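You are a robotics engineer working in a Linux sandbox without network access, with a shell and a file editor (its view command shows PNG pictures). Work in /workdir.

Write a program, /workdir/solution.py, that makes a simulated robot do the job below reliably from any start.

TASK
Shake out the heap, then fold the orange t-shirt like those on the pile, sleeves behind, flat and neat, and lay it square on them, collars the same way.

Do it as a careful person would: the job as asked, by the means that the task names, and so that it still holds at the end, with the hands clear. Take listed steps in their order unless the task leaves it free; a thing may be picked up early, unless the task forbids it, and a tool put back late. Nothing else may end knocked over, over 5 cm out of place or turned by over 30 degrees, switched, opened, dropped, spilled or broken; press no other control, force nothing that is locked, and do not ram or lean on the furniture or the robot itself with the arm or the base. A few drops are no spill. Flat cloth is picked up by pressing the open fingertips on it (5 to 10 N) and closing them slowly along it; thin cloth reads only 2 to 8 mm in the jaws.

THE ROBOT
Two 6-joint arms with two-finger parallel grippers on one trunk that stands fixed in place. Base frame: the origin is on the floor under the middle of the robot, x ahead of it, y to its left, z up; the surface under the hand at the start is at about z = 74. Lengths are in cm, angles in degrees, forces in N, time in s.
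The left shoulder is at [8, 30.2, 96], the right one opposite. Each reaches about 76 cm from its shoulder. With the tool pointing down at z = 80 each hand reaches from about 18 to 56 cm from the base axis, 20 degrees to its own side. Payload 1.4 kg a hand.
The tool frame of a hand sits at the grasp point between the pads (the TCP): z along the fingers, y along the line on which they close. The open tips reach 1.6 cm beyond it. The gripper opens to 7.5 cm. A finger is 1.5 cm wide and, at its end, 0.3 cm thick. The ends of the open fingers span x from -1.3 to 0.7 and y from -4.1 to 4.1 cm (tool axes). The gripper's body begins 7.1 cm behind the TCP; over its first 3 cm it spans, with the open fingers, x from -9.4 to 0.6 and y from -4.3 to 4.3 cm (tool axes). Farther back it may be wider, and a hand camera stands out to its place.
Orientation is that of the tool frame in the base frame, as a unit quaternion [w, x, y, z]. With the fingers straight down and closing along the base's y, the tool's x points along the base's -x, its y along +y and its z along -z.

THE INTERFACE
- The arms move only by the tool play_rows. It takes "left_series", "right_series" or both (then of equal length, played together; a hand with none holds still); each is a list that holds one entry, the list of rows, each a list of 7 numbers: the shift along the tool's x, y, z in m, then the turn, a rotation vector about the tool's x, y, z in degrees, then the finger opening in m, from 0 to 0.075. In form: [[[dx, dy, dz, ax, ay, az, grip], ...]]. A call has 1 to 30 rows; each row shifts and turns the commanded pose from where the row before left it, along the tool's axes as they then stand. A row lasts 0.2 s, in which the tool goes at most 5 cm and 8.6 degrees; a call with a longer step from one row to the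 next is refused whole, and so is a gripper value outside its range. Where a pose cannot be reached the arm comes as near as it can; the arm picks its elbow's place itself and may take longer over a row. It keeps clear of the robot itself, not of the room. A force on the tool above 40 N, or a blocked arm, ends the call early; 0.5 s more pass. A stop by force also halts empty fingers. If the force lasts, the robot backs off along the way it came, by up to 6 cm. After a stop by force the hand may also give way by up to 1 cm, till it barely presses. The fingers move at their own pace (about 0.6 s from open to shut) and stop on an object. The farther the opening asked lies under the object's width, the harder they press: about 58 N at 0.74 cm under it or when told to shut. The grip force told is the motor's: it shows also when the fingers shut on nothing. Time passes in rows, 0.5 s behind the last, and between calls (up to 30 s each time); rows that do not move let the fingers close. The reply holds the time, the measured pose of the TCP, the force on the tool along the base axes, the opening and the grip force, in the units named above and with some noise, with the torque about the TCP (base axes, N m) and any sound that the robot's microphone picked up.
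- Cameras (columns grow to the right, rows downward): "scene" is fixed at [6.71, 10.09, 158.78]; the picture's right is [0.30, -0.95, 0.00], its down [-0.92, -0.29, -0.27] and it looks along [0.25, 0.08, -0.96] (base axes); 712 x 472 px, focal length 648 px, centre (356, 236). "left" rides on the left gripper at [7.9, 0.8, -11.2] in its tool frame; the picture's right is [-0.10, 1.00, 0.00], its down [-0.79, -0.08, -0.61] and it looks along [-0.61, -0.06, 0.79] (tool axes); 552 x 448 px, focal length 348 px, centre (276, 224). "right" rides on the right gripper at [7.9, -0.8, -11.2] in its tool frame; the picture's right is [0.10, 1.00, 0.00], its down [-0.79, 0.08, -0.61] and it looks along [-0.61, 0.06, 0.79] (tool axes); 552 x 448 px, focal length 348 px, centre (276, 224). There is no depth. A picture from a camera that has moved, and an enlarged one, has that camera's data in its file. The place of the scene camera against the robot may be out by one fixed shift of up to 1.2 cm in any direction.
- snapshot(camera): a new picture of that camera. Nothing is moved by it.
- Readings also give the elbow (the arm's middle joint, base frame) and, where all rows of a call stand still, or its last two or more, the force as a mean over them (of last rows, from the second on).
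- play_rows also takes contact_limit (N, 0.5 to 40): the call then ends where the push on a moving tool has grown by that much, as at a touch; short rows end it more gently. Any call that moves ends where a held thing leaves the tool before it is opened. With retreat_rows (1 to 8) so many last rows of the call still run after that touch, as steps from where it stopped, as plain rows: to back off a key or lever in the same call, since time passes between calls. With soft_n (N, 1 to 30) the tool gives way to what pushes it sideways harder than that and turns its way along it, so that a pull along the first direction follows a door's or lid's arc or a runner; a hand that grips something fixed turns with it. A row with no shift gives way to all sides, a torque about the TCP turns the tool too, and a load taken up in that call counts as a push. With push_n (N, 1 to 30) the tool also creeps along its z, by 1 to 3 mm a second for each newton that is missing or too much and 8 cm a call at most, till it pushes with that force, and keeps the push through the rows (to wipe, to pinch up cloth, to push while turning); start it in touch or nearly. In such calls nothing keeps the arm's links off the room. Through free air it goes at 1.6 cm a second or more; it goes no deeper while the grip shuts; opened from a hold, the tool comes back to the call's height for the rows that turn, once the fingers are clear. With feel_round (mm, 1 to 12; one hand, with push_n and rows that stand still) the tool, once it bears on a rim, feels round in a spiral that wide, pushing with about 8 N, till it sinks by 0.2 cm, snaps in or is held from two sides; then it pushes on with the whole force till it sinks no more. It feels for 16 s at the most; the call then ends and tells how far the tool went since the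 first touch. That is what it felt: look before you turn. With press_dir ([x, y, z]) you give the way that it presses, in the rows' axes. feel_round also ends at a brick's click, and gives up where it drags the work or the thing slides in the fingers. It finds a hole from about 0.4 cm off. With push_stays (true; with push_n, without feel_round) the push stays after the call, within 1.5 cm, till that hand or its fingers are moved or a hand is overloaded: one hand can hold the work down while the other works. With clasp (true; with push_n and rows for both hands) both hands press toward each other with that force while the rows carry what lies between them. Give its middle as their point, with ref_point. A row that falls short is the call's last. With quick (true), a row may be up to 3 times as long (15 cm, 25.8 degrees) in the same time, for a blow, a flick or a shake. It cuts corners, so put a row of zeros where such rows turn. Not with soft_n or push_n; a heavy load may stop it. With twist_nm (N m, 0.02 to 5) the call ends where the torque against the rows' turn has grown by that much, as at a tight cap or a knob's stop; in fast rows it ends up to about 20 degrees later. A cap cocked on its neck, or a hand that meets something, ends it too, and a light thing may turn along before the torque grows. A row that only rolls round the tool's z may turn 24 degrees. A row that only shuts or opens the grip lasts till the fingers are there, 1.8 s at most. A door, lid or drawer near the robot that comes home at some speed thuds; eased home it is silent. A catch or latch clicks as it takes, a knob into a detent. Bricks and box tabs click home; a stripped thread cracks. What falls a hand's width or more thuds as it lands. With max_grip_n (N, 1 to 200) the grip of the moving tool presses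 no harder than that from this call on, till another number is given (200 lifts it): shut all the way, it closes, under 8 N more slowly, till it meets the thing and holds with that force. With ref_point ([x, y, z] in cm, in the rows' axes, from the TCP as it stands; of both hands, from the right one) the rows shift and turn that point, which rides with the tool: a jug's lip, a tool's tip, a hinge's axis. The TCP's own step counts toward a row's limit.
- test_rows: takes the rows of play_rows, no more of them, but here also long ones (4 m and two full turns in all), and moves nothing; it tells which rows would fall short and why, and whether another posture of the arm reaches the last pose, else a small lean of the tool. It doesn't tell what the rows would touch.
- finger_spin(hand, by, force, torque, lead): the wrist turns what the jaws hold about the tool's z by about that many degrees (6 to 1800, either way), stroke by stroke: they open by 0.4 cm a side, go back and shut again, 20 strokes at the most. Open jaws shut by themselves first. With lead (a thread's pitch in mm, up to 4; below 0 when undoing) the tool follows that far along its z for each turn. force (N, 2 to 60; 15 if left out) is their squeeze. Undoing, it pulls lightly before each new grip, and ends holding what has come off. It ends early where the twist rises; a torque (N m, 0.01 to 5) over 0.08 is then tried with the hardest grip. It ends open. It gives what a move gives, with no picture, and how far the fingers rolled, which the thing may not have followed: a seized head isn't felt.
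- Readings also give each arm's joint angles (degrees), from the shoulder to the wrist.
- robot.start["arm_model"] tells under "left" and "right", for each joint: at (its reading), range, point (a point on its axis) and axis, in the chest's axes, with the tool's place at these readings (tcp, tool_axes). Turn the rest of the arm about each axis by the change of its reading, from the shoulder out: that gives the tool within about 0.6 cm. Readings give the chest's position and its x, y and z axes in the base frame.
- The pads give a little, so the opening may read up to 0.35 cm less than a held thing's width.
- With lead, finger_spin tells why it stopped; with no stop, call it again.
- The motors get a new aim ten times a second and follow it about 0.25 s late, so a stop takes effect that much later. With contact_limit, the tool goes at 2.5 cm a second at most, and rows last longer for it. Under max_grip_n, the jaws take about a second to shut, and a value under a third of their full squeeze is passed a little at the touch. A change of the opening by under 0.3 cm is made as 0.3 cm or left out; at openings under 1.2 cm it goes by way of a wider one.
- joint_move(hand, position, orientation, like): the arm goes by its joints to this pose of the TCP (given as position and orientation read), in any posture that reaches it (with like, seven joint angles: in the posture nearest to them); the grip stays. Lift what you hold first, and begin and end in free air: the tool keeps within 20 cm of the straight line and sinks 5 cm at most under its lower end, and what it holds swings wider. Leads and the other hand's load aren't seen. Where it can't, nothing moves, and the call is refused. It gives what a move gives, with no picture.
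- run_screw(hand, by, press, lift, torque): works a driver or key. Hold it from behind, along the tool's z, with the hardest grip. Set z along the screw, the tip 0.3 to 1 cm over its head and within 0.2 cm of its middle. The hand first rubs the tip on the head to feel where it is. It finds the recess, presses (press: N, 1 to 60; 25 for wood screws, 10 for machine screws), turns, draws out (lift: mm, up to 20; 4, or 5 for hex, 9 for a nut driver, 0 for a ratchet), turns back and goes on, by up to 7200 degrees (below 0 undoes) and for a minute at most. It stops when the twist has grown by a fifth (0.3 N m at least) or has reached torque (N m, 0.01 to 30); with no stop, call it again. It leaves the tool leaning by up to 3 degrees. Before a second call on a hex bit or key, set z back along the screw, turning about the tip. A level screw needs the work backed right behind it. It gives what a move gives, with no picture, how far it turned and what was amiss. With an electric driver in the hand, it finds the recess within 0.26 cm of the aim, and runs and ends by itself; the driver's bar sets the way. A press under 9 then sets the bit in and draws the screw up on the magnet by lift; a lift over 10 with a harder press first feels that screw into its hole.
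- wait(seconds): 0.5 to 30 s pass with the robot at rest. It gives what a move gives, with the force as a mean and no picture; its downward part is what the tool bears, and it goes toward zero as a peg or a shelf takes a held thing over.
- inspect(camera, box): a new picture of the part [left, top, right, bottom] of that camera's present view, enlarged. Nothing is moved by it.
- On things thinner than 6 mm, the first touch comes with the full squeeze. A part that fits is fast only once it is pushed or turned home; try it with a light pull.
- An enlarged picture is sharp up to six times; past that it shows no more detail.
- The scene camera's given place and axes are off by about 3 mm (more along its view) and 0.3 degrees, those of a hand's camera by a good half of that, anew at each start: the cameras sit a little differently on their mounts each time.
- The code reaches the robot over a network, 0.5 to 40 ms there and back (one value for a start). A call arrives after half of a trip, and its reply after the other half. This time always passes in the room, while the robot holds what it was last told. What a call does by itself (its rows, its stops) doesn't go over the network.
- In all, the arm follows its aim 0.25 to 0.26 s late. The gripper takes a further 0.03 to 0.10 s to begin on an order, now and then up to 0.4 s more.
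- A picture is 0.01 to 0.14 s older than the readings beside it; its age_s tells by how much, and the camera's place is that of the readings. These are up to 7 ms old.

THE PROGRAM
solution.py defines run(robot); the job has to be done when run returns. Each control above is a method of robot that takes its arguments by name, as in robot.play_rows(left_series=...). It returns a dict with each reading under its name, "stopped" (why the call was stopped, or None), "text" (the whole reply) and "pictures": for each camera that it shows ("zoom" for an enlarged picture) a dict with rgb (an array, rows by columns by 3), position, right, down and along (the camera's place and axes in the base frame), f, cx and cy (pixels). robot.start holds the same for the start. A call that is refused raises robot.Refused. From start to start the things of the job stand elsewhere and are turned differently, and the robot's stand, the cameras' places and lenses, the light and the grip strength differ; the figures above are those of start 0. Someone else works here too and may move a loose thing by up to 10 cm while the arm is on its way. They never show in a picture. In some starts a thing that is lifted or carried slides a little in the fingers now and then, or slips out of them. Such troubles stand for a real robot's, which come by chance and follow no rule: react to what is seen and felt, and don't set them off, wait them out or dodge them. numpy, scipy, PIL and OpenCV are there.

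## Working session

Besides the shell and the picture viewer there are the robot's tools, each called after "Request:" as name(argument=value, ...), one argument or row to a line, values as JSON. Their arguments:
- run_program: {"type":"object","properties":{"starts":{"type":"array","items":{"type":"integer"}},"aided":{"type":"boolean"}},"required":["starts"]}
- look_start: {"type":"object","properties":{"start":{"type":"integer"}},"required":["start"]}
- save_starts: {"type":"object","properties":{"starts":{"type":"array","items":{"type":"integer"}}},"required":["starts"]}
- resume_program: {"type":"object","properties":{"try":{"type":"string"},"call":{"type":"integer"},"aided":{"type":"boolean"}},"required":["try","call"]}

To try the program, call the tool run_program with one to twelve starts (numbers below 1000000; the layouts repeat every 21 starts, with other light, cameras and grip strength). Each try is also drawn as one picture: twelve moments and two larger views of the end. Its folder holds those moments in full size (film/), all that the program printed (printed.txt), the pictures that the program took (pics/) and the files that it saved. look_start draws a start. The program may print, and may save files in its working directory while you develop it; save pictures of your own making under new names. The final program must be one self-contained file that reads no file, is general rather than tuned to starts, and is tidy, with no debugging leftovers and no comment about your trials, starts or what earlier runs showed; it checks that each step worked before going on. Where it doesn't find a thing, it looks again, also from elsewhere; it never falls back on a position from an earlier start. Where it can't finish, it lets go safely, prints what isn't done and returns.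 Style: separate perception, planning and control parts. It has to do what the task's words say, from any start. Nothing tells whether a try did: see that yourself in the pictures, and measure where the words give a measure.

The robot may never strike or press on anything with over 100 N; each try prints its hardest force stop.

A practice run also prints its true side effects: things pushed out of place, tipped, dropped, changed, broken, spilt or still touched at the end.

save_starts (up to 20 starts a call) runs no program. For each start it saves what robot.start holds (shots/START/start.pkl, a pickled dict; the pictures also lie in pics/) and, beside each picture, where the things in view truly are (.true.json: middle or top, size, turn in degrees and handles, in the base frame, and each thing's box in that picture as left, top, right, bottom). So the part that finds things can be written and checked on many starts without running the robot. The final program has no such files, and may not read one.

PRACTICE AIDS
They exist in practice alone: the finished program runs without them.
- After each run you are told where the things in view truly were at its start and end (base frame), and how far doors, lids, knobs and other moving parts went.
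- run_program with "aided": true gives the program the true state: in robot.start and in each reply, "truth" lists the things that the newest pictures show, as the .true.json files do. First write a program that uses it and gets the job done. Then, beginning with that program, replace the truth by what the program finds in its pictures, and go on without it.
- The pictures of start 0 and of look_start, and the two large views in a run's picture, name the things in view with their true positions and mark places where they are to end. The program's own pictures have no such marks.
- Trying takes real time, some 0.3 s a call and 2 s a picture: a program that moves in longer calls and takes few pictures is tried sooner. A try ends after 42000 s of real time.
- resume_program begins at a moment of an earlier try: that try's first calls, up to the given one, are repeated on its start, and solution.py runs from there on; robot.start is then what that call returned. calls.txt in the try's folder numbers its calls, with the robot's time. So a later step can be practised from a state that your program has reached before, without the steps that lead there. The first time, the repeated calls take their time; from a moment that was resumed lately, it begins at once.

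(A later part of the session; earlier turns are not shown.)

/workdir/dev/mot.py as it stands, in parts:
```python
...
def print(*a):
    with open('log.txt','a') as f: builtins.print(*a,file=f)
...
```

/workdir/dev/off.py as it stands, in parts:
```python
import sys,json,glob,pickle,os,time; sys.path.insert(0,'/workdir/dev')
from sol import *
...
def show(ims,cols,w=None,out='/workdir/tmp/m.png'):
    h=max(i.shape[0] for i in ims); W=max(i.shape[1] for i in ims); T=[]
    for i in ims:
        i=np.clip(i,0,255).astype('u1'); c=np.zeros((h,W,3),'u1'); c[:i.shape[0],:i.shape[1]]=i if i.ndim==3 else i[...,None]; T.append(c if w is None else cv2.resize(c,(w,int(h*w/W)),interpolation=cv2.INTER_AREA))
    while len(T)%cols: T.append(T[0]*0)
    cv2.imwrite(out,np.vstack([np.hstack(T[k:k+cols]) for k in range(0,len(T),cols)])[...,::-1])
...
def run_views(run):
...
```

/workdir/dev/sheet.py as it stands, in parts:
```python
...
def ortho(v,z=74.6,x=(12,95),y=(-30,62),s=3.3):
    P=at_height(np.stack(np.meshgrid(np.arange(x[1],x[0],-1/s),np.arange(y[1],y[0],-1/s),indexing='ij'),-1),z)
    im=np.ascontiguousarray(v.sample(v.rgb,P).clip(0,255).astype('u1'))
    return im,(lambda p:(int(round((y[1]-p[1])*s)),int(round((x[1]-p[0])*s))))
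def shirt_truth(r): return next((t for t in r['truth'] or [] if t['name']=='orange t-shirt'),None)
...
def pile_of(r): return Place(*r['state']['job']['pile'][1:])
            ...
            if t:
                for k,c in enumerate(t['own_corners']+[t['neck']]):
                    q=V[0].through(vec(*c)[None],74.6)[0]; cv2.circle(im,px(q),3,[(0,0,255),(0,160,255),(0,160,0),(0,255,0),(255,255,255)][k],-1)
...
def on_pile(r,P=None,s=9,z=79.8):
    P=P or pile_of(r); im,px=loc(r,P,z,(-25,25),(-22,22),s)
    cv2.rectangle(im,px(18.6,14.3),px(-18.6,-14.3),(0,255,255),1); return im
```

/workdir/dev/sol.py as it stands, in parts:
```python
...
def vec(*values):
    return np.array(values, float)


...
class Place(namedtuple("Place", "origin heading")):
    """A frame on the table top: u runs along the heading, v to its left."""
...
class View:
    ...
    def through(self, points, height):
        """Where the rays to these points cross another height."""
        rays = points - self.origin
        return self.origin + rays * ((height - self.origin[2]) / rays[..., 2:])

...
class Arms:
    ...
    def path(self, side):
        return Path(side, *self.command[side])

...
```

Request:
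run_program(
  starts=[76,77,78,79,80,81,82,83,84,85,86,87],
  aided=true,
)

```text
start 76: the program ran to its end; ended at 291 s after 191 calls; force stops 0; side effects: promo tee is still touched; picture: runs/042_start76/film.png
truly, at the start (base frame, cm): orange t-shirt middle [31.6, 22.6, 78.6], its own corners (two of the hem, then the upper outer ends) [[21.8, 26.9, 74.2], [25.0, 25.0, 74.1], [22.0, 18.7, 77.0], [22.1, 20.1, 74.4]], the middle of its top edge [37.4, 20.5, 81.9], 12% lying open; folded orange t-shirt middle [43.3, -31.9, 77.9], turned -79.0 degrees; folded orange t-shirt middle [42.6, -31.5, 76.0], turned -82.0 degrees; shirt board middle [43.2, -31.7, 74.5], turned -81.0 degrees
truly, at the end (base frame, cm): orange t-shirt middle [31.1, 14.2, 121.7], its own corners (two of the hem, then the upper outer ends) [[26.5, 41.3, 91.3], [30.8, -2.8, 86.8], [29.2, -8.2, 131.5], [28.2, 42.6, 142.7]], the middle of its top edge [27.6, 6.5, 134.5], 12% lying open
solution.py:1644: RuntimeWarning: invalid value encountered in arccos
  F = _D['job'].arms.command[a[0]][1]; log('   hover', a[0][0], a[1].spot, f'c{a[1].closing:.0f} yaw {yaw_of(F):.0f} lean {np.degrees(np.arccos(-F[2, 2])):.0f} shift', a[2])

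start 77: the program ran to its end; ended at 176 s after 112 calls; force stops 0; side effects: none; picture: runs/042_start77/film.png
truly, at the start (base frame, cm): orange t-shirt middle [27.6, 20.5, 78.1], its own corners (two of the hem, then the upper outer ends) [[37.1, 21.8, 74.9], [26.8, 18.3, 74.1], [36.3, 31.2, 74.8], [35.2, 14.1, 74.1]], the middle of its top edge [17.0, 23.9, 74.4], 12% lying open; folded orange t-shirt middle [42.6, -34.0, 77.9], turned -81.0 degrees; folded orange t-shirt middle [41.9, -33.6, 76.0], turned -83.0 degrees
truly, at the end (base frame, cm): orange t-shirt middle [47.0, 24.4, 74.8], its own corners (two of the hem, then the upper outer ends) [[73.5, 32.2, 74.2], [43.0, 0.1, 74.2], [40.4, 6.2, 76.5], [64.1, 38.9, 74.5]], the middle of its top edge [60.9, 13.8, 74.4], 47% lying open; folded orange t-shirt middle [42.6, -34.0, 77.9], turned -81.0 degrees; folded orange t-shirt middle [41.9, -33.6, 76.0], turned -83.0 degrees; shirt board middle [42.4, -33.8, 74.5], turned -82.0 degrees
truly, parts that move: left curtain slides from 0 (shut) to 806 (open) mm: 644.6 at the start, 644.6 to 644.6 on the way, 644.6 at the end

start 78: the program ran to its end; ended at 262 s after 153 calls; force stops 0; side effects: none; picture: runs/042_start78/film.png
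truly, at the start (base frame, cm): orange t-shirt middle [32.4, 16.3, 78.6], its own corners (two of the hem, then the upper outer ends) [[42.2, 12.1, 74.2], [39.0, 14.0, 74.1], [42.0, 20.3, 77.0], [41.9, 18.9, 74.4]], the middle of its top edge [26.6, 18.4, 81.9], 12% lying open
truly, at the end (base frame, cm): orange t-shirt middle [48.2, 25.1, 74.8], its own corners (two of the hem, then the upper outer ends) [[72.9, 35.6, 75.3], [46.0, 0.6, 74.2], [31.8, 3.7, 74.1], [66.7, 42.5, 74.1]], the middle of its top edge [60.0, 15.3, 75.8], 49% lying open; folded orange t-shirt middle [49.1, -33.3, 77.9], turned -99.0 degrees; folded orange t-shirt middle [48.6, -32.6, 76.0], turned -101.0 degrees; shirt board middle [49.0, -33.0, 74.5], turned -100.0 degrees
truly, parts that move: left curtain slides from 0 (shut) to 806 (open) mm: 644.6 at the start, 644.6 to 644.6 on the way, 644.6 at the end

start 79: the program ran to its end; ended at 442 s after 269 calls; force stops 0; side effects: shirt board was pushed out of place; picture: runs/042_start79/film.png
truly, at the start (base frame, cm): orange t-shirt middle [32.6, 15.5, 78.1], its own corners (two of the hem, then the upper outer ends) [[42.1, 16.8, 74.9], [31.8, 13.3, 74.1], [41.3, 26.2, 74.8], [40.2, 9.1, 74.1]], the middle of its top edge [22.0, 18.9, 74.4], 12% lying open; folded orange t-shirt middle [50.0, -31.1, 77.9], turned -70.0 degrees; folded orange t-shirt middle [49.2, -30.8, 76.0], turned -73.0 degrees
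truly, at the end (base frame, cm): orange t-shirt middle [51.8, -36.1, 80.6], its own corners (two of the hem, then the upper outer ends) [[61.0, -39.6, 79.1], [65.2, -42.0, 79.1], [61.0, -35.7, 79.7], [59.5, -30.2, 79.0]], the middle of its top edge [68.8, -31.8, 79.3], 29% lying open; folded orange t-shirt middle [55.0, -35.4, 77.9], turned -73.0 degrees; folded orange t-shirt middle [54.3, -35.0, 76.0], turned -76.0 degrees; shirt board middle [54.8, -35.1, 74.5], turned -75.0 degrees
truly, parts that move: left curtain slides from 0 (shut) to 806 (open) mm: 644.6 at the start, 644.6 to 644.6 on the way, 644.6 at the end

start 80: the program ran to its end; ended at 15 s after 14 calls; force stops 0; side effects: none; picture: runs/042_start80/film.png
truly, at the start (base frame, cm): orange t-shirt middle [27.6, 20.5, 78.1], its own corners (two of the hem, then the upper outer ends) [[37.1, 21.8, 74.9], [26.8, 18.3, 74.1], [36.3, 31.2, 74.8], [35.2, 14.1, 74.1]], the middle of its top edge [17.0, 23.9, 74.4], 12% lying open
truly, at the end (base frame, cm): orange t-shirt middle [27.6, 20.5, 78.1], its own corners (two of the hem, then the upper outer ends) [[37.1, 21.8, 74.9], [26.8, 18.3, 74.1], [36.3, 31.2, 74.8], [35.2, 14.1, 74.1]], the middle of its top edge [17.0, 23.9, 74.4], 12% lying open

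start 81: the program ran to its end; ended at 358 s after 237 calls; force stops 0; side effects: shirt board was pushed out of place; picture: runs/042_start81/film.png
truly, at the start (base frame, cm): orange t-shirt middle [27.6, 15.5, 78.1], its own corners (two of the hem, then the upper outer ends) [[37.1, 16.8, 74.9], [26.8, 13.3, 74.1], [36.3, 26.2, 74.8], [35.2, 9.1, 74.1]], the middle of its top edge [17.0, 18.9, 74.4], 12% lying open; folded orange t-shirt middle [39.6, -36.6, 77.9], turned -77.0 degrees; folded orange t-shirt middle [38.9, -36.1, 76.0], turned -80.0 degrees; shirt board middle [39.4, -36.4, 74.5], turned -78.0 degrees
truly, at the end (base frame, cm): orange t-shirt middle [41.4, -16.3, 80.2], its own corners (two of the hem, then the upper outer ends) [[33.4, -16.8, 79.1], [36.8, -8.7, 80.2], [51.9, -24.9, 79.7], [50.2, -19.5, 79.8]], the middle of its top edge [59.5, -30.7, 79.1], 33% lying open; folded orange t-shirt middle [47.5, -21.7, 77.9], turned -128.0 degrees; folded orange t-shirt middle [47.3, -21.0, 76.0], turned -131.0 degrees; shirt board middle [47.0, -21.6, 74.5], turned -128.0 degrees
truly, parts that move: left curtain slides from 0 (shut) to 806 (open) mm: 644.6 at the start, 644.6 to 644.6 on the way, 644.6 at the end

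start 82: the program ran to its end; ended at 337 s after 237 calls; force stops 0; side effects: shirt board was pushed out of place; picture: runs/042_start82/film.png
truly, at the start (base frame, cm): orange t-shirt middle [31.4, 23.5, 78.1], its own corners (two of the hem, then the upper outer ends) [[21.9, 22.2, 74.9], [32.3, 25.7, 74.1], [22.8, 12.8, 74.8], [23.9, 29.9, 74.1]], the middle of its top edge [42.0, 20.0, 74.4], 12% lying open; folded orange t-shirt middle [46.1, -31.6, 77.9], turned -66.0 degrees; folded orange t-shirt middle [45.4, -31.3, 76.0], turned -68.0 degrees
truly, at the end (base frame, cm): orange t-shirt middle [49.7, -34.7, 80.2], its own corners (two of the hem, then the upper outer ends) [[59.4, -22.5, 79.1], [64.7, -34.6, 80.0], [52.1, -30.7, 79.7], [52.2, -32.9, 79.0]], the middle of its top edge [65.1, -25.7, 79.1], 30% lying open; folded orange t-shirt middle [51.8, -33.1, 77.9], turned -61.0 degrees
truly, parts that move: left curtain slides from 0 (shut) to 806 (open) mm: 644.6 at the start, 644.6 to 644.6 on the way, 644.6 at the end

start 83: the program ran to its end; ended at 291 s after 172 calls; force stops 0; side effects: promo tee is still touched; picture: runs/042_start83/film.png
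truly, at the start (base frame, cm): orange t-shirt middle [32.4, 16.4, 78.6], its own corners (two of the hem, then the upper outer ends) [[42.2, 12.1, 74.2], [39.0, 14.0, 74.1], [42.0, 20.3, 77.0], [41.9, 18.9, 74.4]], the middle of its top edge [26.6, 18.5, 81.9], 12% lying open
truly, at the end (base frame, cm): orange t-shirt middle [59.7, 15.7, 113.8], its own corners (two of the hem, then the upper outer ends) [[57.2, -3.4, 143.5], [59.2, 38.4, 142.3], [59.0, 36.6, 93.8], [55.9, -6.0, 94.9]], the middle of its top edge [62.1, 14.3, 84.3], 13% lying open

start 84: the program ran to its end; ended at 343 s after 206 calls; force stops 0; side effects: none; picture: runs/042_start84/film.png
truly, at the start (base frame, cm): orange t-shirt middle [32.4, 16.4, 78.6], its own corners (two of the hem, then the upper outer ends) [[42.2, 12.1, 74.2], [39.0, 14.0, 74.1], [42.0, 20.3, 77.0], [41.9, 18.9, 74.4]], the middle of its top edge [26.6, 18.5, 81.9], 12% lying open; folded orange t-shirt middle [47.3, -39.5, 77.9], turned -107.0 degrees; folded orange t-shirt middle [46.9, -38.7, 76.0], turned -109.0 degrees; shirt board middle [47.2, -39.2, 74.5], turned -108.0 degrees
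truly, at the end (base frame, cm): orange t-shirt middle [41.4, -32.7, 80.2], its own corners (two of the hem, then the upper outer ends) [[34.1, -36.8, 79.1], [39.8, -26.7, 80.9], [54.0, -36.1, 79.7], [46.4, -36.2, 79.2]], the middle of its top edge [62.1, -40.7, 79.1], 31% lying open; folded orange t-shirt middle [47.7, -39.0, 77.9], turned -110.0 degrees; folded orange t-shirt middle [47.4, -38.3, 76.0], turned -113.0 degrees; shirt board middle [47.7, -38.7, 74.5], turned -112.0 degrees
truly, parts that move: left curtain slides from 0 (shut) to 806 (open) mm: 644.6 at the start, 644.6 to 644.6 on the way, 644.6 at the end
solution.py:1644: RuntimeWarning: invalid value encountered in arccos
  F = _D['job'].arms.command[a[0]][1]; log('   hover', a[0][0], a[1].spot, f'c{a[1].closing:.0f} yaw {yaw_of(F):.0f} lean {np.degrees(np.arccos(-F[2, 2])):.0f} shift', a[2])

start 85: the program ran to its end; ended at 293 s after 180 calls; force stops 0; side effects: promo tee is still touched; picture: runs/042_start85/film.png
truly, at the start (base frame, cm): orange t-shirt middle [32.4, 16.4, 78.6], its own corners (two of the hem, then the upper outer ends) [[42.2, 12.1, 74.2], [39.0, 14.0, 74.1], [42.0, 20.3, 77.0], [41.9, 18.9, 74.4]], the middle of its top edge [26.6, 18.5, 81.9], 12% lying open; folded orange t-shirt middle [45.9, -33.7, 77.9], turned -79.0 degrees; folded orange t-shirt middle [45.2, -33.2, 76.0], turned -82.0 degrees; shirt board middle [45.7, -33.5, 74.5], turned -80.0 degrees
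truly, at the end (base frame, cm): orange t-shirt middle [65.4, 12.3, 77.2], its own corners (two of the hem, then the upper outer ends) [[38.8, 27.1, 74.3], [52.0, 2.9, 75.8], [68.2, -8.5, 75.2], [69.7, 40.4, 82.2]], the middle of its top edge [67.6, 8.1, 75.9], 36% lying open; folded orange t-shirt middle [45.9, -33.7, 77.9], turned -79.0 degrees; folded orange t-shirt middle [45.2, -33.2, 76.0], turned -82.0 degrees; shirt board middle [45.7, -33.5, 74.5], turned -80.0 degrees
truly, parts that move: left curtain slides from 0 (shut) to 806 (open) mm: 644.6 at the start, 644.6 to 644.6 on the way, 644.6 at the end

start 86: the program ran to its end; ended at 372 s after 226 calls; force stops 0; side effects: none; picture: runs/042_start86/film.png
truly, at the start (base frame, cm): orange t-shirt middle [32.4, 16.4, 78.6], its own corners (two of the hem, then the upper outer ends) [[42.2, 12.1, 74.2], [39.0, 14.0, 74.1], [42.0, 20.3, 77.0], [41.9, 18.9, 74.4]], the middle of its top edge [26.6, 18.5, 81.9], 12% lying open; folded orange t-shirt middle [50.0, -36.1, 77.9], turned -95.0 degrees; folded orange t-shirt middle [49.5, -35.5, 76.0], turned -98.0 degrees; shirt board middle [49.9, -35.9, 74.5], turned -96.0 degrees
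truly, at the end (base frame, cm): orange t-shirt middle [46.9, -36.6, 80.2], its own corners (two of the hem, then the upper outer ends) [[60.1, -33.8, 79.4], [53.2, -47.8, 80.1], [54.1, -36.0, 80.0], [54.7, -28.5, 79.1]], the middle of its top edge [65.2, -37.5, 79.1], 30% lying open; folded orange t-shirt middle [48.6, -36.4, 77.9], turned -98.0 degrees; folded orange t-shirt middle [48.1, -35.7, 76.0], turned -101.0 degrees; shirt board middle [48.5, -36.1, 74.5], turned -100.0 degrees
truly, parts that move: left curtain slides from 0 (shut) to 806 (open) mm: 644.6 at the start, 644.6 to 644.6 on the way, 644.6 at the end
solution.py:1644: RuntimeWarning: invalid value encountered in arccos
  F = _D['job'].arms.command[a[0]][1]; log('   hover', a[0][0], a[1].spot, f'c{a[1].closing:.0f} yaw {yaw_of(F):.0f} lean {np.degrees(np.arccos(-F[2, 2])):.0f} shift', a[2])

start 87: the program ran to its end; ended at 356 s after 226 calls; force stops 0; side effects: none; picture: runs/042_start87/film.png
truly, at the start (base frame, cm): orange t-shirt middle [31.4, 23.5, 78.1], its own corners (two of the hem, then the upper outer ends) [[21.9, 22.2, 74.9], [32.3, 25.7, 74.1], [22.8, 12.8, 74.8], [23.9, 29.9, 74.1]], the middle of its top edge [42.0, 20.0, 74.4], 12% lying open
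truly, at the end (base frame, cm): orange t-shirt middle [48.7, -30.7, 80.3], its own corners (two of the hem, then the upper outer ends) [[59.7, -23.2, 79.0], [60.9, -33.4, 79.3], [60.3, -45.7, 75.6], [54.9, -24.8, 79.1]], the middle of its top edge [65.1, -24.0, 79.1], 30% lying open
truly, parts that move: left curtain slides from 0 (shut) to 806 (open) mm: 644.6 at the start, 644.6 to 644.6 on the way, 644.6 at the end
```

```bash
cd /workdir && sed -i "s/elif w\[0\]=='hover': out.append(''.join(x.upper() for x in w if x in 'lr'))/elif w[0]=='hover': out.append(w[1].upper())/; s/'LOCAL','packet')/'LOCAL','packet','laid','side','anchored')/" dev/brief.py && python3 dev/brief.py 042 | cut -c1-900
```

```text
== 76 
    @ side line {'left': 1.8, 'right': 26.0}; R shake L shake R S66 l14 l2 hem- L S58 l8 hem- R S72 l3 hem- L S60 l2 hem- L S60 l3 hem- L shake R S65 l-0 HEM0.5 L R S40 FLING@208 
    @213 spread (20.3,14.6,3.0) None None; L R TURN@222 L R S33 shake R S67 l12 hem- L S55 
    @291 TIME UP;
== 77 
    @ side line {'left': 1.8, 'right': 26.0}; R shake L shake R S68 l2 hem- R S61 l-2 hem- L S69 l-1 HEM0.66 L R S40 FLING@123 
    @135 spread (21.1,17.0,-0.5) 44.3 [45.7 -2.3]; L R 
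    @161 half (35.0,34.5,-38.0) 34.38 -22.62 24.38 -35.54 14.99 -0.69; 
    @172 push [-16. -15.5 0. 1. 27. ] (46.4,-19.4,-35.0) 0.72; [reach travel<_feel_table<push_pile right [ 28.8 -56.4 79.5] 3 -5.] 
    @175 TROUBLE push out of reach; [reach move_pile<fold right [ 28.6 -56.4 88. ] 3 -15.3] 
    @176 TROUBLE out of reach;
== 78 
    @ side line {'left': 1.8, 'right': 26.0}; R shake L shake R S65 l18 l6 hem- R S72 l2 hem- L S69 l-0 HEM0.5 L R S41 FLING@128 
    @140 spread (22.3,15.6,1.3) 46.08 None; L R TURN@149 L R S43 FLING@184 
    @196 spread (23.6,16.9,3.8) None [40.8 3.7]; L R S45 FLING@215 
    @227 spread (20.2,16.6,-0.7) 46.06 [48.9 -0.7]; L R L 
    @262 half (35.9,33.9,-35.3) 32.26 -25.85 24.49 -36.8 11.3 0.86; 
    @262 TROUBLE the fold across is not neat;
== 79 
    @ side line {'left': 1.8, 'right': 28.6}; R shake L shake R S66 l18 l6 hem- R S59 l2 HEM0.41 L R S44 FLING@101 
    @113 spread (22.5,15.1,2.1) 46.61 None; L R TURN@122 L R S39 FLING@153 
    @165 spread (23.7,13.8,4.4) None [38.4 2.2]; L R S43 FLING@183 
    @195 spread (24.0,14.3,-6.2) None [41.2 -1.8]; L R shake R S70 l6 hem- L S68 l0 HEM0.35 L R S47 FLING@273 
    @286 spread (22.6,15.4,-0.4) 46.8 [47.2 0.7]; L R 
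    @310 half (35.9,33.9,-38.4) 35.18 -24.22 24.37 -39.41 14.47 -0.19; 
    @318 push [-16. -15.5 0. 1. 25. ] (49.6,-16.4,-18.3) 6.53; 
    @338 push [-19. 13. 1. 0. 9.] (54.7,-18.4,-27.8) 2.97; 
    @362 half (35.9,33.8,-37.6) 35.25 -24.08 24.27 -38.63 14.46 -0.18; L R 
    @392 LOCAL laid own [[10.2, -2.7], [10.6, -8.3], [7.6, -1.3], [8.0, 4.7], [17.1, 0.6]] box [[14.6, -13.7], [15.0, 14.8], [-15.3, 10.2], [-16.3, -12.6]] 0.29 83.7; 
    @392 laid [ 2.1 -0.3 0.5]; 
    @403 LOCAL laid own [[4.9, -5.5], [8.3, -9.3], [5.9, -2.0], [5.8, 3.9], [14.3, -0.1]] box [[12.7, -14.5], [11.9, 15.7], [-18.0, 11.1], [-19.5, -11.8]] 0.29 84.0; 
    @403 laid [-0.4 -1. 0. ]; 
    @408 LOCAL free own [[4.9, -5.5], [8.3, -8.9], [6.0, -1.9], [5.8, 3.9], [14.3, 0.0]] box [[12.4, -15.2], [11.9, 15.7], [-18.0, 11.2], [-19.5, -12.0]] 0.3 84.0; 
    @411 packet [-0.3 -0.7] 2.5 [0.3 0.4] 1.58; 
    @416 push [-16. 15.5 0. -1. 29. ] (53.6,-34.5,18.8) 13.03; 
    @441 TIME UP;
== 80 
    @ side line {'left': 1.8, 'right': 26.0}; 
    @15 TROUBLE the pile was not found;
== 81 
    @ side line {'left': 1.8, 'right': 26.0}; R shake L shake R S67 l26 l15 hem- L S62 l20 l6 hem- R S51 l6 hem- R S58 l21 l5 hem- L S55 l-3 hem- R shake L S67 l6 hem- L S67 l2 HEM0.31 L R S42 FLING@239 
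    @244 spread (22.6,16.6,0.5) 45.81 [46.9 -0. ]; L R 
    @265 half (34.4,35.0,-38.6) 36.35 -23.65 26.51 -39.14 16.18 -0.74; 
    @267 push [16. 15.5 0. -1. 5. ] (39.8,-38.3,3.2) 240.0; 
    @282 push [-16. -15.5 0. 1. 31. ] (45.1,-20.9,-40.3) 0.34; 
    @309 half (34.4,35.0,-38.8) 36.35 -23.63 26.34 -39.28 16.19 -0.74; L R 
    @337 LOCAL laid own [[-12.6, -4.3], [-14.7, 5.5], [4.7, -1.2], [1.3, 3.5], [14.7, 0.1]] box [[13.2, -17.5], [11.8, 13.2], [-25.0, 10.5], [-19.7, -14.1]] 0.32 84.4; 
    @337 laid [-2.2 -0.7 2.5]; 
    @350 LOCAL laid own [[-13.0, -4.9], [-15.3, 3.6], [6.6, 0.2], [2.0, 3.3], [16.2, 0.3]] box [[14.6, -16.7], [13.1, 14.8], [-24.4, 11.2], [-18.4, -13.3]] 0.33 85.8; 
    @350 laid [-0.4 -0.5 2. ]; 
    @355 LOCAL free own [[-13.0, -4.9], [-15.3, 3.6], [6.6, 0.2], [1.9, 3.4], [16.1, 0.4]] box [[14.0, -16.9], [13.1, 14.8], [-24.3, 11.4], [-18.5, -12.9]] 0.33 85.7; 
    @357 packet [-0.8 -0.1] 15.75 [-2.5 -0.3] 0.95; 
    @357 TROUBLE the shirt does not lie square on the pile;
== 82 
    @ side line {'left': 1.8, 'right': 28.6}; R shake L shake R S81 l0 hem- L S69 l1 HEM0.25 L R S46 FLING@103 
    @115 spread (21.8,16.9,-0.1) 45.8 [46.9 -0.3]; L R 
    @141 half (35.3,34.3,-37.6) 35.74 -24.45 23.42 -36.63 15.35 -0.2; 
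    @145 push [16. 15.5 0. -1. 11. ] (47.3,-38.1,3.5) 246.7; 
    @162 push [-12. -15.5 0. 1. 27. ] (51.5,-20.5,-32.8) 0.52; 
    @186 half (35.3,34.3,-37.7) 35.66 -24.45 23.43 -36.66 15.35 -0.2; L R 
    @214 LOCAL laid own [[11.9, 5.8], [11.0, -7.7], [1.6, 1.9], [0.8, -0.1], [15.4, 0.2]] box [[15.0, -11.8], [13.1, 14.8], [-16.4, 12.1], [-16.6, -13.7]] 0.29 84.8; 
    @214 laid [0. 0. 0.]; 
    @218 LOCAL free own [[11.9, 5.8], [11.2, -7.4], [1.6, 1.9], [0.8, -0.1], [15.5, 0.4]] box [[14.6, -13.9], [13.1, 14.8], [-16.4, 12.1], [-16.4, -14.5]] 0.3 84.8; 
    @223 packet [-0.2 -0.4] 0.0 [0.1 0.1] 0.71; 
    @230 push [-16. 15.5 0. -1. 33. ] (49.4,-37.9,21.7) 21.53; 
    @257 push [ -4. -15.5 0. 1. 9. ] (48.5,-31.6,9.2) 11.79; 
    @277 push [-16. 15.5 0. -1. 9. ] (51.1,-37.6,18.3) 26.76; 
    @298 push [ -4. -15.5 0. 1. 11. ] (49.0,-27.5,9.7) 20.75; 
    @316 push [-16. 15.5 0. -1. 11. ] (50.6,-34.6,23.6) 14.02; 
    @337 LOCAL end own [[11.8, 5.6], [10.6, -7.6], [1.4, 2.0], [0.4, -0.0], [15.2, 0.0]] box [[-16.2, -14.8], [13.9, -14.2], [13.2, 14.6], [-16.4, 12.7]] 0.3 84.8;
== 83 
    @ side line {'left': 1.8, 'right': 28.6}; R shake L shake R S69 l-1 hem- R S64 l0 HEM0.53 L R S42 FLING@99 
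    @111 spread (21.3,15.1,-0.2) 45.8 None; L R TURN@119 L R S36 shake R S67 l13 hem- L S72 l3 hem- L S73 l5 hem- L shake R S70 l-0 hem- L S63 l3 HEM0.59 L R S43 
    @290 TIME UP;
== 84 
    @ side line {'left': 1.8, 'right': 28.6}; R shake L shake R S81 l-3 hem- R S63 l2 HEM0.39 L R S44 FLING@99 
    @108 spread (23.3,14.6,-1.8) None None; L R TURN@116 L R S35 shake R S65 l18 l4 hem- L S51 l6 HEM0.38 L R S43 FLING@214 
    @226 spread (23.7,15.9,1.1) 46.57 [47.3 -0.4]; L R 
    @247 half (35.2,34.4,-38.8) 36.16 -22.78 25.12 -38.33 14.6 -0.32; 
    @250 push [-16. -15.5 0. 1. 19. ] (53.4,-30.0,-46.9) 1.07; 
    @271 half (35.2,34.4,-38.7) 36.2 -22.64 25.26 -37.73 14.61 -0.47; L R 
    @295 LOCAL laid own [[-10.3, -6.6], [-11.9, 6.1], [4.6, 3.2], [-1.7, 1.0], [14.4, 1.0]] box [[13.5, -14.5], [10.7, 13.5], [-23.8, 12.3], [-18.9, -12.5]] 0.31 84.7; 
    @295 laid [-0.7 -1.1 0. ]; 
    @308 LOCAL laid own [[-13.3, -3.2], [-11.8, 8.2], [4.7, 4.8], [-2.2, 1.9], [14.0, 3.4]] box [[12.6, -13.1], [10.5, 15.7], [-24.0, 14.6], [-18.8, -10.6]] 0.31 84.9; 
    @308 laid [0.1 0.3 0. ]; 
    @313 LOCAL free own [[-13.3, -3.2], [-11.9, 8.2], [4.8, 4.8], [-2.2, 1.9], [14.0, 3.6]] box [[12.5, -12.8], [10.5, 15.8], [-23.9, 14.7], [-19.2, -10.2]] 0.31 84.8; 
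    @315 packet [-1.2 0.6] 0.0 [-2.3 1.4] 3.0; 
    @319 push [-16. 15.5 0. -1. 17. ] (47.5,-37.7,-17.1) 1.25; 
    @342 LOCAL end own [[-13.5, -2.6], [-11.6, 8.9], [4.9, 4.9], [-2.2, 2.2], [14.1, 3.3]] box [[12.0, -13.1], [11.1, 15.6], [-23.7, 15.3], [-19.5, -9.3]] 0.31 84.8;
== 85 
    @ side line {'left': 1.8, 'right': 28.6}; R shake L shake R S69 l4 hem- L S68 l0 HEM0.45 L R S41 FLING@109 
    @117 spread (25.9,15.5,0.3) None None; L R TURN@126 L R S36 shake R S68 l7 hem- L S64 l1 HEM0.57 L R S40 FLING@218 
    @226 spread (26.9,15.5,0.4) None [41.2 -0.7]; L R shake R S64 l15 l3 hem- L S53 
    @292 TIME UP;
== 86 
    @ side line {'left': 1.8, 'right': 28.6}; R shake L shake R S70 l-4 hem- R S69 l-0 HEM0.55 L R S42 FLING@93 
    @102 spread (21.3,16.3,3.6) 44.88 None; L R TURN@110 L R S39 FLING@140 
    @146 spread (23.3,13.1,5.6) None [33.4 -1.5]; L R S46 FLING@169 
    @174 spread (21.8,12.8,-2.2) None [34.2 -1.6]; L R shake R S73 l-0 hem- L S69 l-1 HEM0.51 L R S42 FLING@248 
    @257 spread (20.8,16.8,-0.0) 44.05 [45.2 0. ]; L R 
    @278 half (35.4,34.2,-37.9) 36.9 -24.04 23.38 -39.91 15.89 -0.21; 
    @280 push [-16. -15.5 0. 1. 21. ] (54.2,-24.7,-38.2) 1.27; 
    @303 half (35.4,34.2,-37.9) 36.91 -24.04 23.33 -39.94 15.89 -0.21; L R 
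    @335 LOCAL laid own [[11.6, 4.5], [7.0, -10.4], [5.9, 1.5], [5.4, 9.0], [17.1, 1.7]] box [[15.5, -12.7], [13.8, 16.3], [-18.9, 10.0], [-18.6, -11.5]] 0.3 82.6; 
    @335 laid [ 0.2 -0.4 0.5]; 
    @340 LOCAL free own [[11.5, 4.6], [7.0, -10.3], [6.0, 1.5], [5.4, 9.0], [17.2, 1.8]] box [[14.6, -13.9], [13.8, 16.4], [-18.8, 10.2], [-18.2, -12.5]] 0.3 82.6; 
    @343 packet [-0. -0.1] 0.0 [ 0.4 -0.1] -1.43; 
    @348 push [-16. 15.5 0. -1. 21. ] (48.5,-35.5,-6.8) 0.54; 
    @371 LOCAL end own [[11.0, 4.2], [6.1, -10.6], [5.4, 1.2], [4.9, 8.7], [16.6, 1.2]] box [[13.7, -14.4], [13.5, 15.8], [-19.3, 10.2], [-19.0, -12.6]] 0.3 82.6;
== 87 
    @ side line {'left': 1.8, 'right': 26.0}; R shake L shake R S68 l5 hem- R S69 l1 HEM0.37 L R S46 FLING@100 
    @108 spread (22.1,16.6,-3.8) 46.43 [45.3 0.3]; L R 
    @134 half (34.7,34.8,-41.5) 36.78 -23.93 23.71 -39.97 15.1 1.25; 
    @137 push [-16. -15.5 0. 1. 21. ] (49.4,-17.4,-17.4) 8.41; 
    @157 push [-19. 13. 1. 0. 9.] (53.7,-19.2,-27.4) 2.27; 
    @174 push [-19. 13. 1. 0. 11.] (54.9,-19.8,-29.7) 2.38; 
    @190 push [-19. 13. 1. 0. 9.] (53.7,-19.2,-27.3) 2.29; 
    @207 push [-19. 13. 1. 0. 11.] (54.9,-19.8,-29.7) 2.37; 
    @226 half (35.0,34.6,-39.4) 36.72 -23.29 24.07 -38.89 14.92 0.74; L R 
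    @249 LOCAL laid own [[12.7, 2.5], [11.8, -6.4], [9.5, -12.8], [6.7, 2.2], [17.9, 2.7]] box [[16.7, -12.8], [15.1, 14.0], [-16.6, 9.6], [-16.3, -11.7]] 0.29 83.8; 
    @249 laid [ 1.4 -0.1 0. ]; 
    @261 LOCAL laid own [[11.6, 3.7], [10.9, -6.7], [8.1, -13.6], [6.6, 3.1], [16.7, 1.8]] box [[14.9, -13.8], [13.9, 14.4], [-19.0, 8.4], [-17.2, -12.0]] 0.29 84.5; 
    @261 laid [ 0.8 -0.7 0.5]; 
    @266 LOCAL free own [[11.6, 3.7], [10.8, -6.6], [8.1, -18.6], [6.6, 3.1], [16.7, 1.8]] box [[15.0, -13.7], [13.9, 14.5], [-19.2, 8.4], [-17.1, -12.5]] 0.3 84.4; 
    @268 packet [-0. -0.2] 13.25 [ 0.3 -0.5] -0.44; 
    @273 push [-16. 15.5 0. -1. 21. ] (48.3,-29.2,16.2) 0.77; 
    @293 push [-12. 15.5 0. -1. 11. ] (49.0,-30.0,12.9) 0.17; 
    @310 push [-16. 15.5 0. -1. 2. ] (49.4,-29.6,12.0) 0.32; 
    @324 push [-16. 15.5 0. -1. 2. ] (49.4,-29.7,12.1) 0.3; 
    @338 push [-16. 15.5 0. -1. 2. ] (49.4,-29.8,12.4) 0.26; 
    @355 LOCAL end own [[11.2, 3.6], [10.6, -6.6], [7.8, -18.7], [6.2, 2.9], [16.4, 1.9]] box [[-17.3, -12.9], [14.8, -13.8], [13.3, 14.4], [-19.6, 8.0]] 0.3 84.4;
```

```bash
cd /workdir && ls runs/042_start86/film/ && cat > tmp/pk.py <<'E'
import sys; sys.path.insert(0,'/workdir/dev')
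from sheet import *
ims=[]
for run in sys.argv[1:]:
    R=run_views(run)
    rs=[r for r in R if r['camera']=='scene' and not r['zoom'] and ('check' in r['who'] or '_check' in r['who'])]
    if not rs: continue
    r=rs[0]
    T=[x for x in r['truth'] if x['name'].startswith('folded') and x['centre'][2]>77]
    P=Place(vec(*T[0]['centre'][:2]),T[0]['yaw']+90) if T else pile_of(r)
    im=on_pile(r,P,s=10,z=80.5); cv2.putText(im,run.split('start')[1],(4,14),0,.5,(255,255,255),1); ims.append(im)
show(ims,min(3,len(ims)))
E
rm -f tmp/m.png; python3 tmp/pk.py 042_start79 042_start81 042_start82 042_start84 042_start86 042_start87; grep -n "def run_views" -A14 dev/off.py; grep -n "def show" -A8 dev/off.py
```

```text
00_0s.png
01_26s.png
02_56s.png
03_82s.png
04_112s.png
05_146s.png
06_212s.png
07_278s.png
08_321s.png
09_340s.png
10_366s.png
11_372s.png
41:def run_views(run):
42-    "the Views of a dev run, with their records"
43-    out=[]
44-    R=pickle.load(open(f'/workdir/runs/{run}/views.pkl','rb')); F=sorted(glob.glob(f'/workdir/runs/{run}/pics/*.png'))
45-    for r,f in zip(R,F[len(F)-len(R):]):
46-        assert f.endswith(('zoom' if r['zoom'] else r['camera'])+'.png'),f
47-        r['load']=(lambda f=f,r=r,wood='run': View(load(f),r['hand'],r['wood'] if isinstance(wood,str) else wood)); r['file']=f; out.append(r)
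48-    return out
15:def show(ims,cols,w=None,out='/workdir/tmp/m.png'):
16-    h=max(i.shape[0] for i in ims); W=max(i.shape[1] for i in ims); T=[]
17-    for i in ims:
18-        i=np.clip(i,0,255).astype('u1'); c=np.zeros((h,W,3),'u1'); c[:i.shape[0],:i.shape[1]]=i if i.ndim==3 else i[...,None]; T.append(c if w is None else cv2.resize(c,(w,int(h*w/W)),interpolation=cv2.INTER_AREA))
19-    while len(T)%cols: T.append(T[0]*0)
20-    cv2.imwrite(out,np.vstack([np.hstack(T[k:k+cols]) for k in range(0,len(T),cols)])[...,::-1])
21-def truth(s):
22-    "things by name for a layout"
23-    out={}
```

View /workdir/runs/042_start86/film.png

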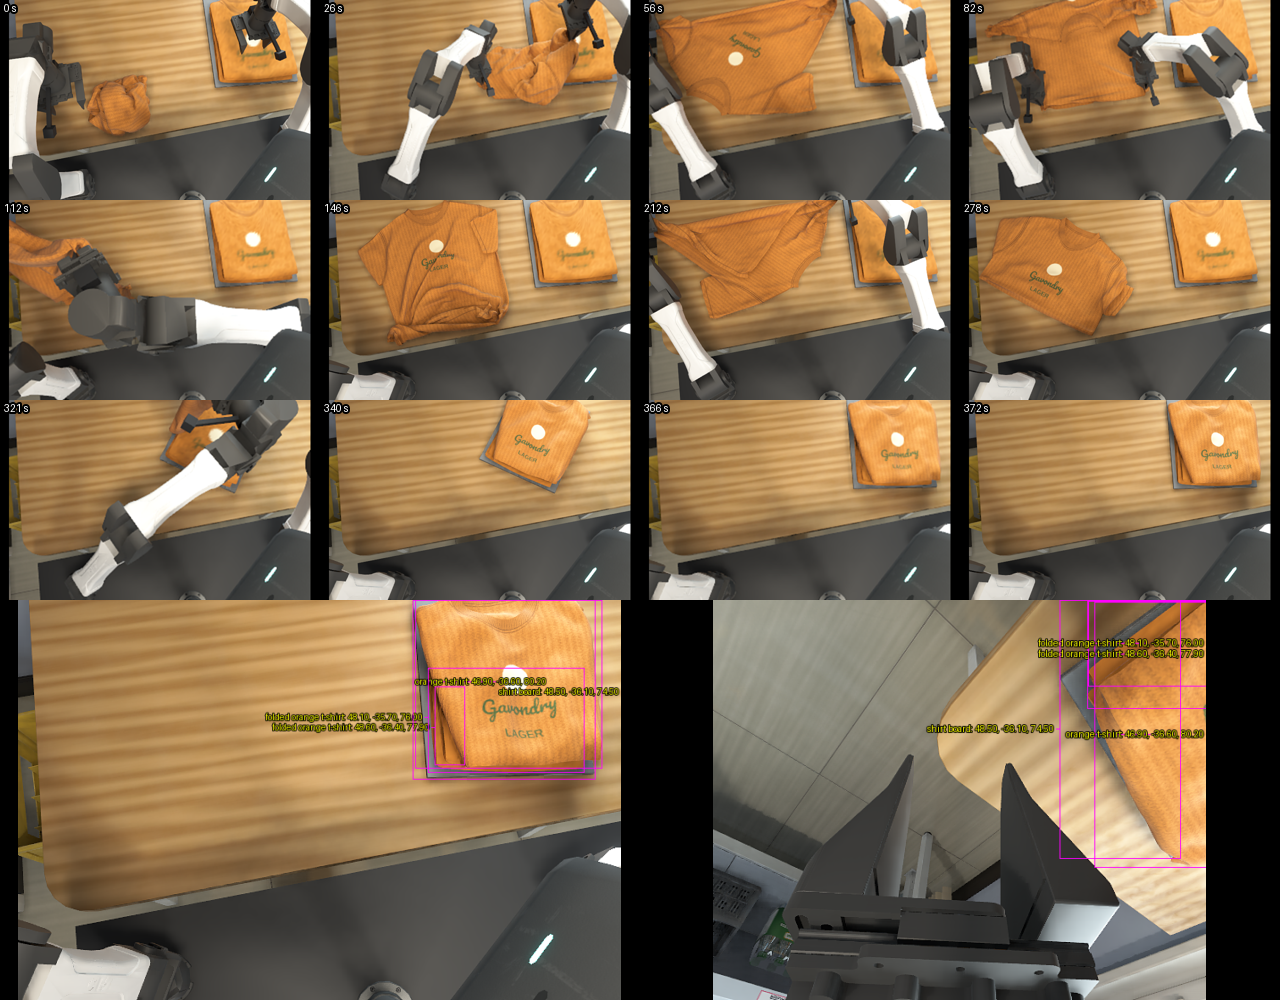

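View /workdir/tmp/m.png

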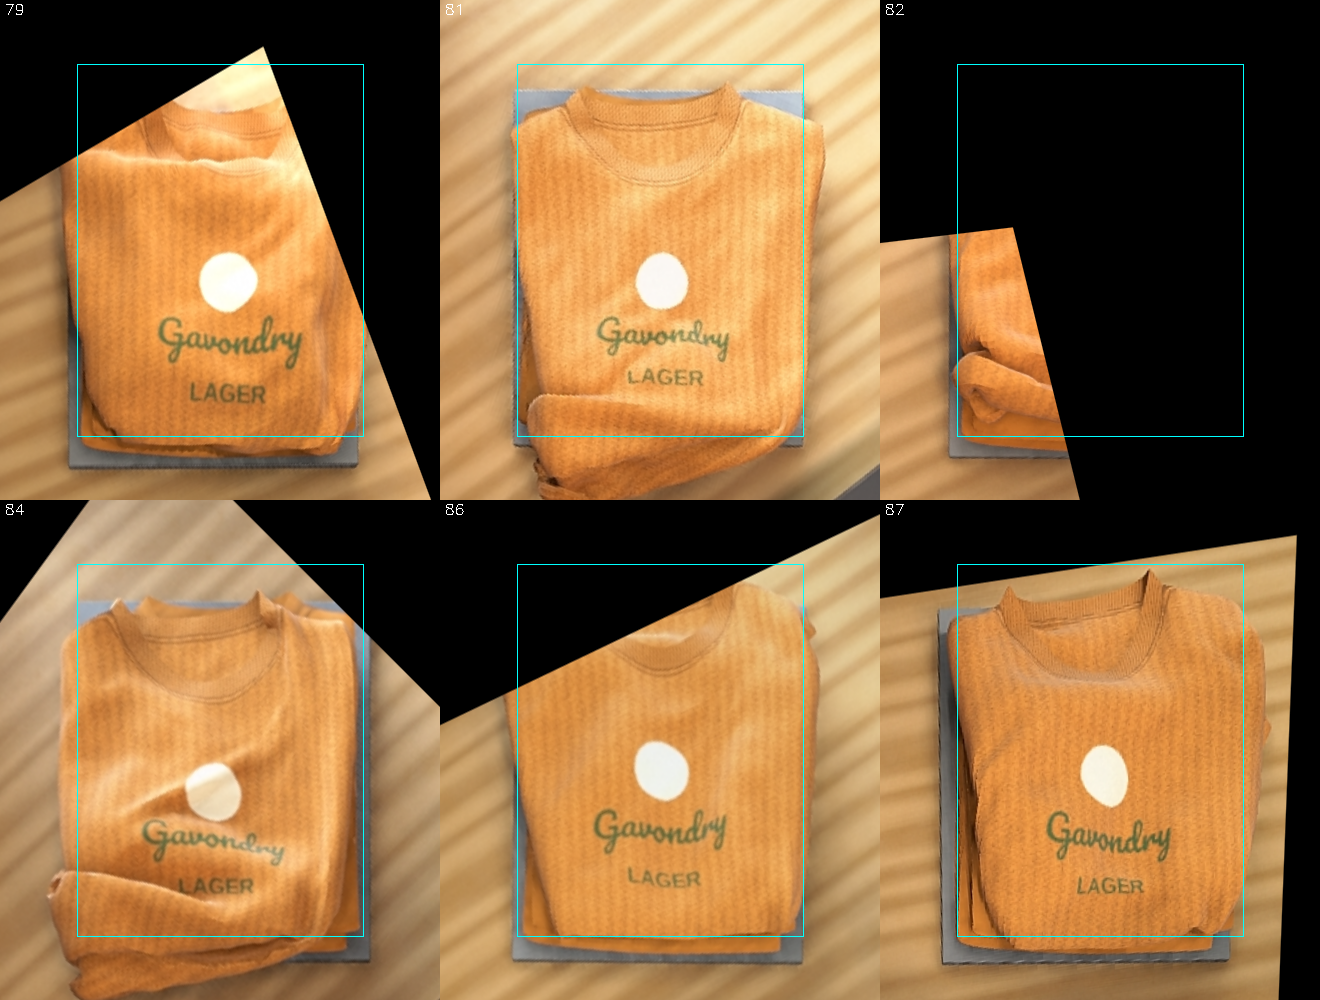

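```bash
cd /workdir && cat > tmp/who.py <<'E'
import sys; sys.path.insert(0,'/workdir/dev')
from sheet import *
for run in sys.argv[1:]:
    for r in run_views(run): print(r['call'],r['camera'],r['zoom'],r['who'])
E
python3 tmp/who.py 042_start84 | head -70; rm -f tmp/m.png; cd dev; python3 sheet.py turn_round 042_start76 042_start78 042_start79 042_start83 042_start84 042_start85 042_start86
```

```text
2 scene False look<fit_pile<fold
4 right False look<look_at<fit_pile
6 right False look<look_at<fit_pile
8 scene False look<pick_up<find_hem
10 right False pinch<take_tips<pick_up
15 scene False look<survey<take_tail
17 left False pinch<take_tips<take_tail
25 scene False look<survey<take_tail
27 right False pinch<take_tips<take_tail
39 scene False look<lay_away<take_lowest
42 right False pinch<take_tips<take_lowest
49 scene False look<lay_away<take_lowest
52 left False pinch<take_hem<take_lowest
53 right False pinch<take_hem<take_lowest
64 scene False look<survey<spread
66 left False look<look_at<survey
68 left False pinch<take_hem<spread
69 right False pinch<take_hem<spread
77 scene False look<survey<turn_round
79 left False pinch<take_tips<turn_round
80 right False pinch<take_tips<turn_round
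91 scene False look<survey<take_tail
93 right False pinch<take_tips<take_tail
101 scene False look<lay_away<take_lowest
104 scene False look<lay_away<take_lowest
107 left False pinch<take_tips<take_lowest
115 scene False look<lay_away<take_lowest
118 left False pinch<take_hem<take_lowest
119 right False pinch<take_hem<take_lowest
129 scene False look<survey<spread
131 left False look<look_at<survey
133 right False look<look_at<survey
135 left False pinch<fold_across<_fold_across
136 right False pinch<fold_across<_fold_across
144 scene False look<survey<locate_top
145 scene False look<fit_pile<locate_pile
147 right False look<look_at<fit_pile
159 scene False look<fit_pile<locate_pile
161 right False look<look_at<fit_pile
163 scene False look<survey<locate_top
165 left False pinch<take_side_line<lay_on_pile
166 right False pinch<take_side_line<lay_on_pile
172 scene False look<lay_error<_lay_error
173 scene True look<lay_error<_lay_error
174 scene False tr<_lay_error<lay_on_pile
178 scene False look<lay_error<_lay_error
179 scene False tr<_lay_error<lay_on_pile
182 scene False tr<_check<fold
183 scene False look<fit_pile<check_packet
185 right False look<look_at<fit_pile
187 scene False look<fit_pile<locate_pile
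189 right False look<look_at<fit_pile
201 scene False look<fit_pile<locate_pile
203 right False look<look_at<fit_pile
204 right True look<look_at<fit_pile
206 scene False tr
```

View /workdir/tmp/m.png

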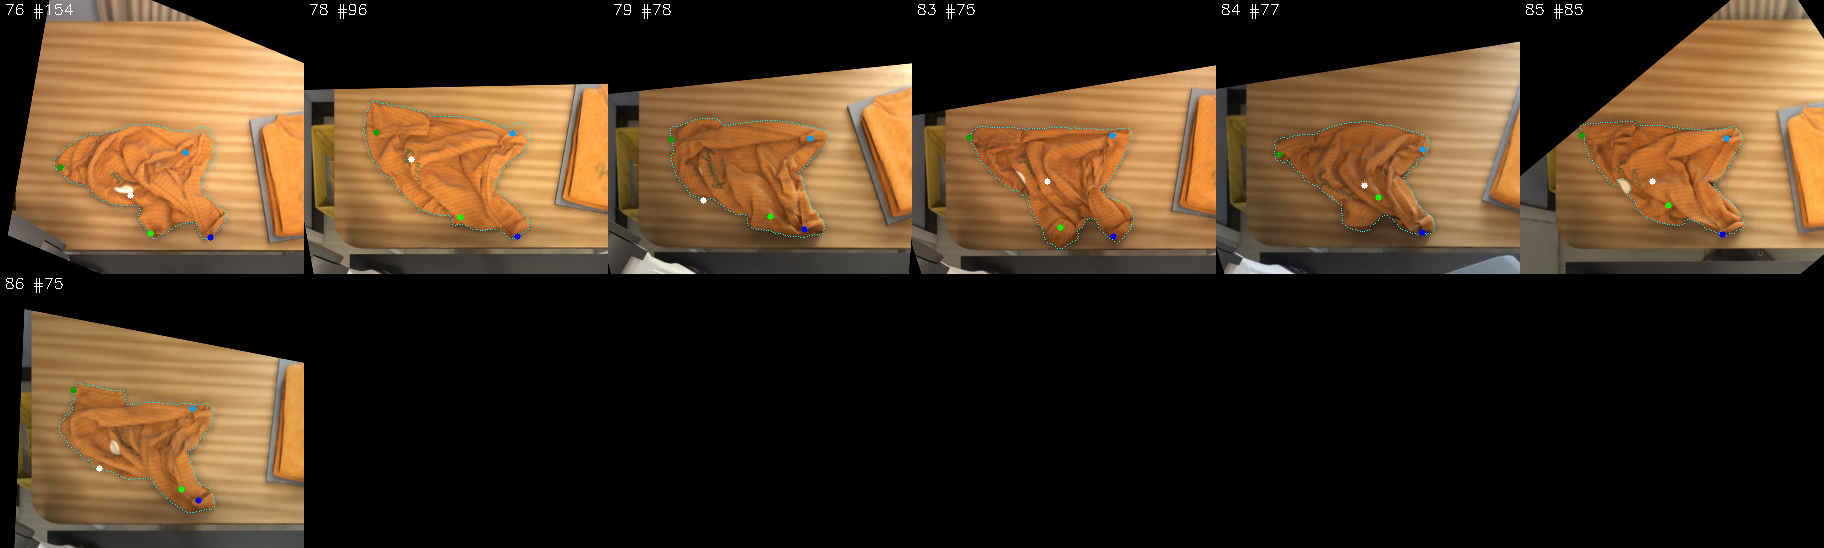

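```bash
cd /workdir && cat > tmp/hemviews.py <<'E'
import sys; sys.path.insert(0,'/workdir/dev')
from sheet import *
import glob,os
ims=[]
for d in sorted(glob.glob('/workdir/runs/'+sys.argv[1]+'_start*')):
    run=os.path.basename(d)
    try: R=run_views(run)
    except Exception as e: continue
    for k,r in enumerate(R):
        if r['who'].startswith('pinch<take_hem<take_lowest') and r['camera']=='left' and not R[k-1]['who'].startswith('pinch'):
            j=max(i for i in range(k) if 'lay_away' in R[i]['who'] and not R[i]['zoom'])
            g=R[j]; v=g['load'](); im,px=ortho(v,x=(14,80),y=(-22,54),s=4); t=shirt_truth(g)
            for i,c in enumerate(t['own_corners']+[t['neck']]):
                q=v.through(vec(*c)[None],74.6)[0]; cv2.circle(im,px(q),3,[(0,0,255),(0,160,255),(0,160,0),(0,255,0),(255,255,255)][i],-1)
            cv2.putText(im,run.split('start')[1]+' #%d'%g['call'],(4,14),0,.5,(255,255,255),1); ims.append(im)
show(ims,6)
E
rm -f tmp/m.png; python3 tmp/hemviews.py 042
```

```text
(no output)
```

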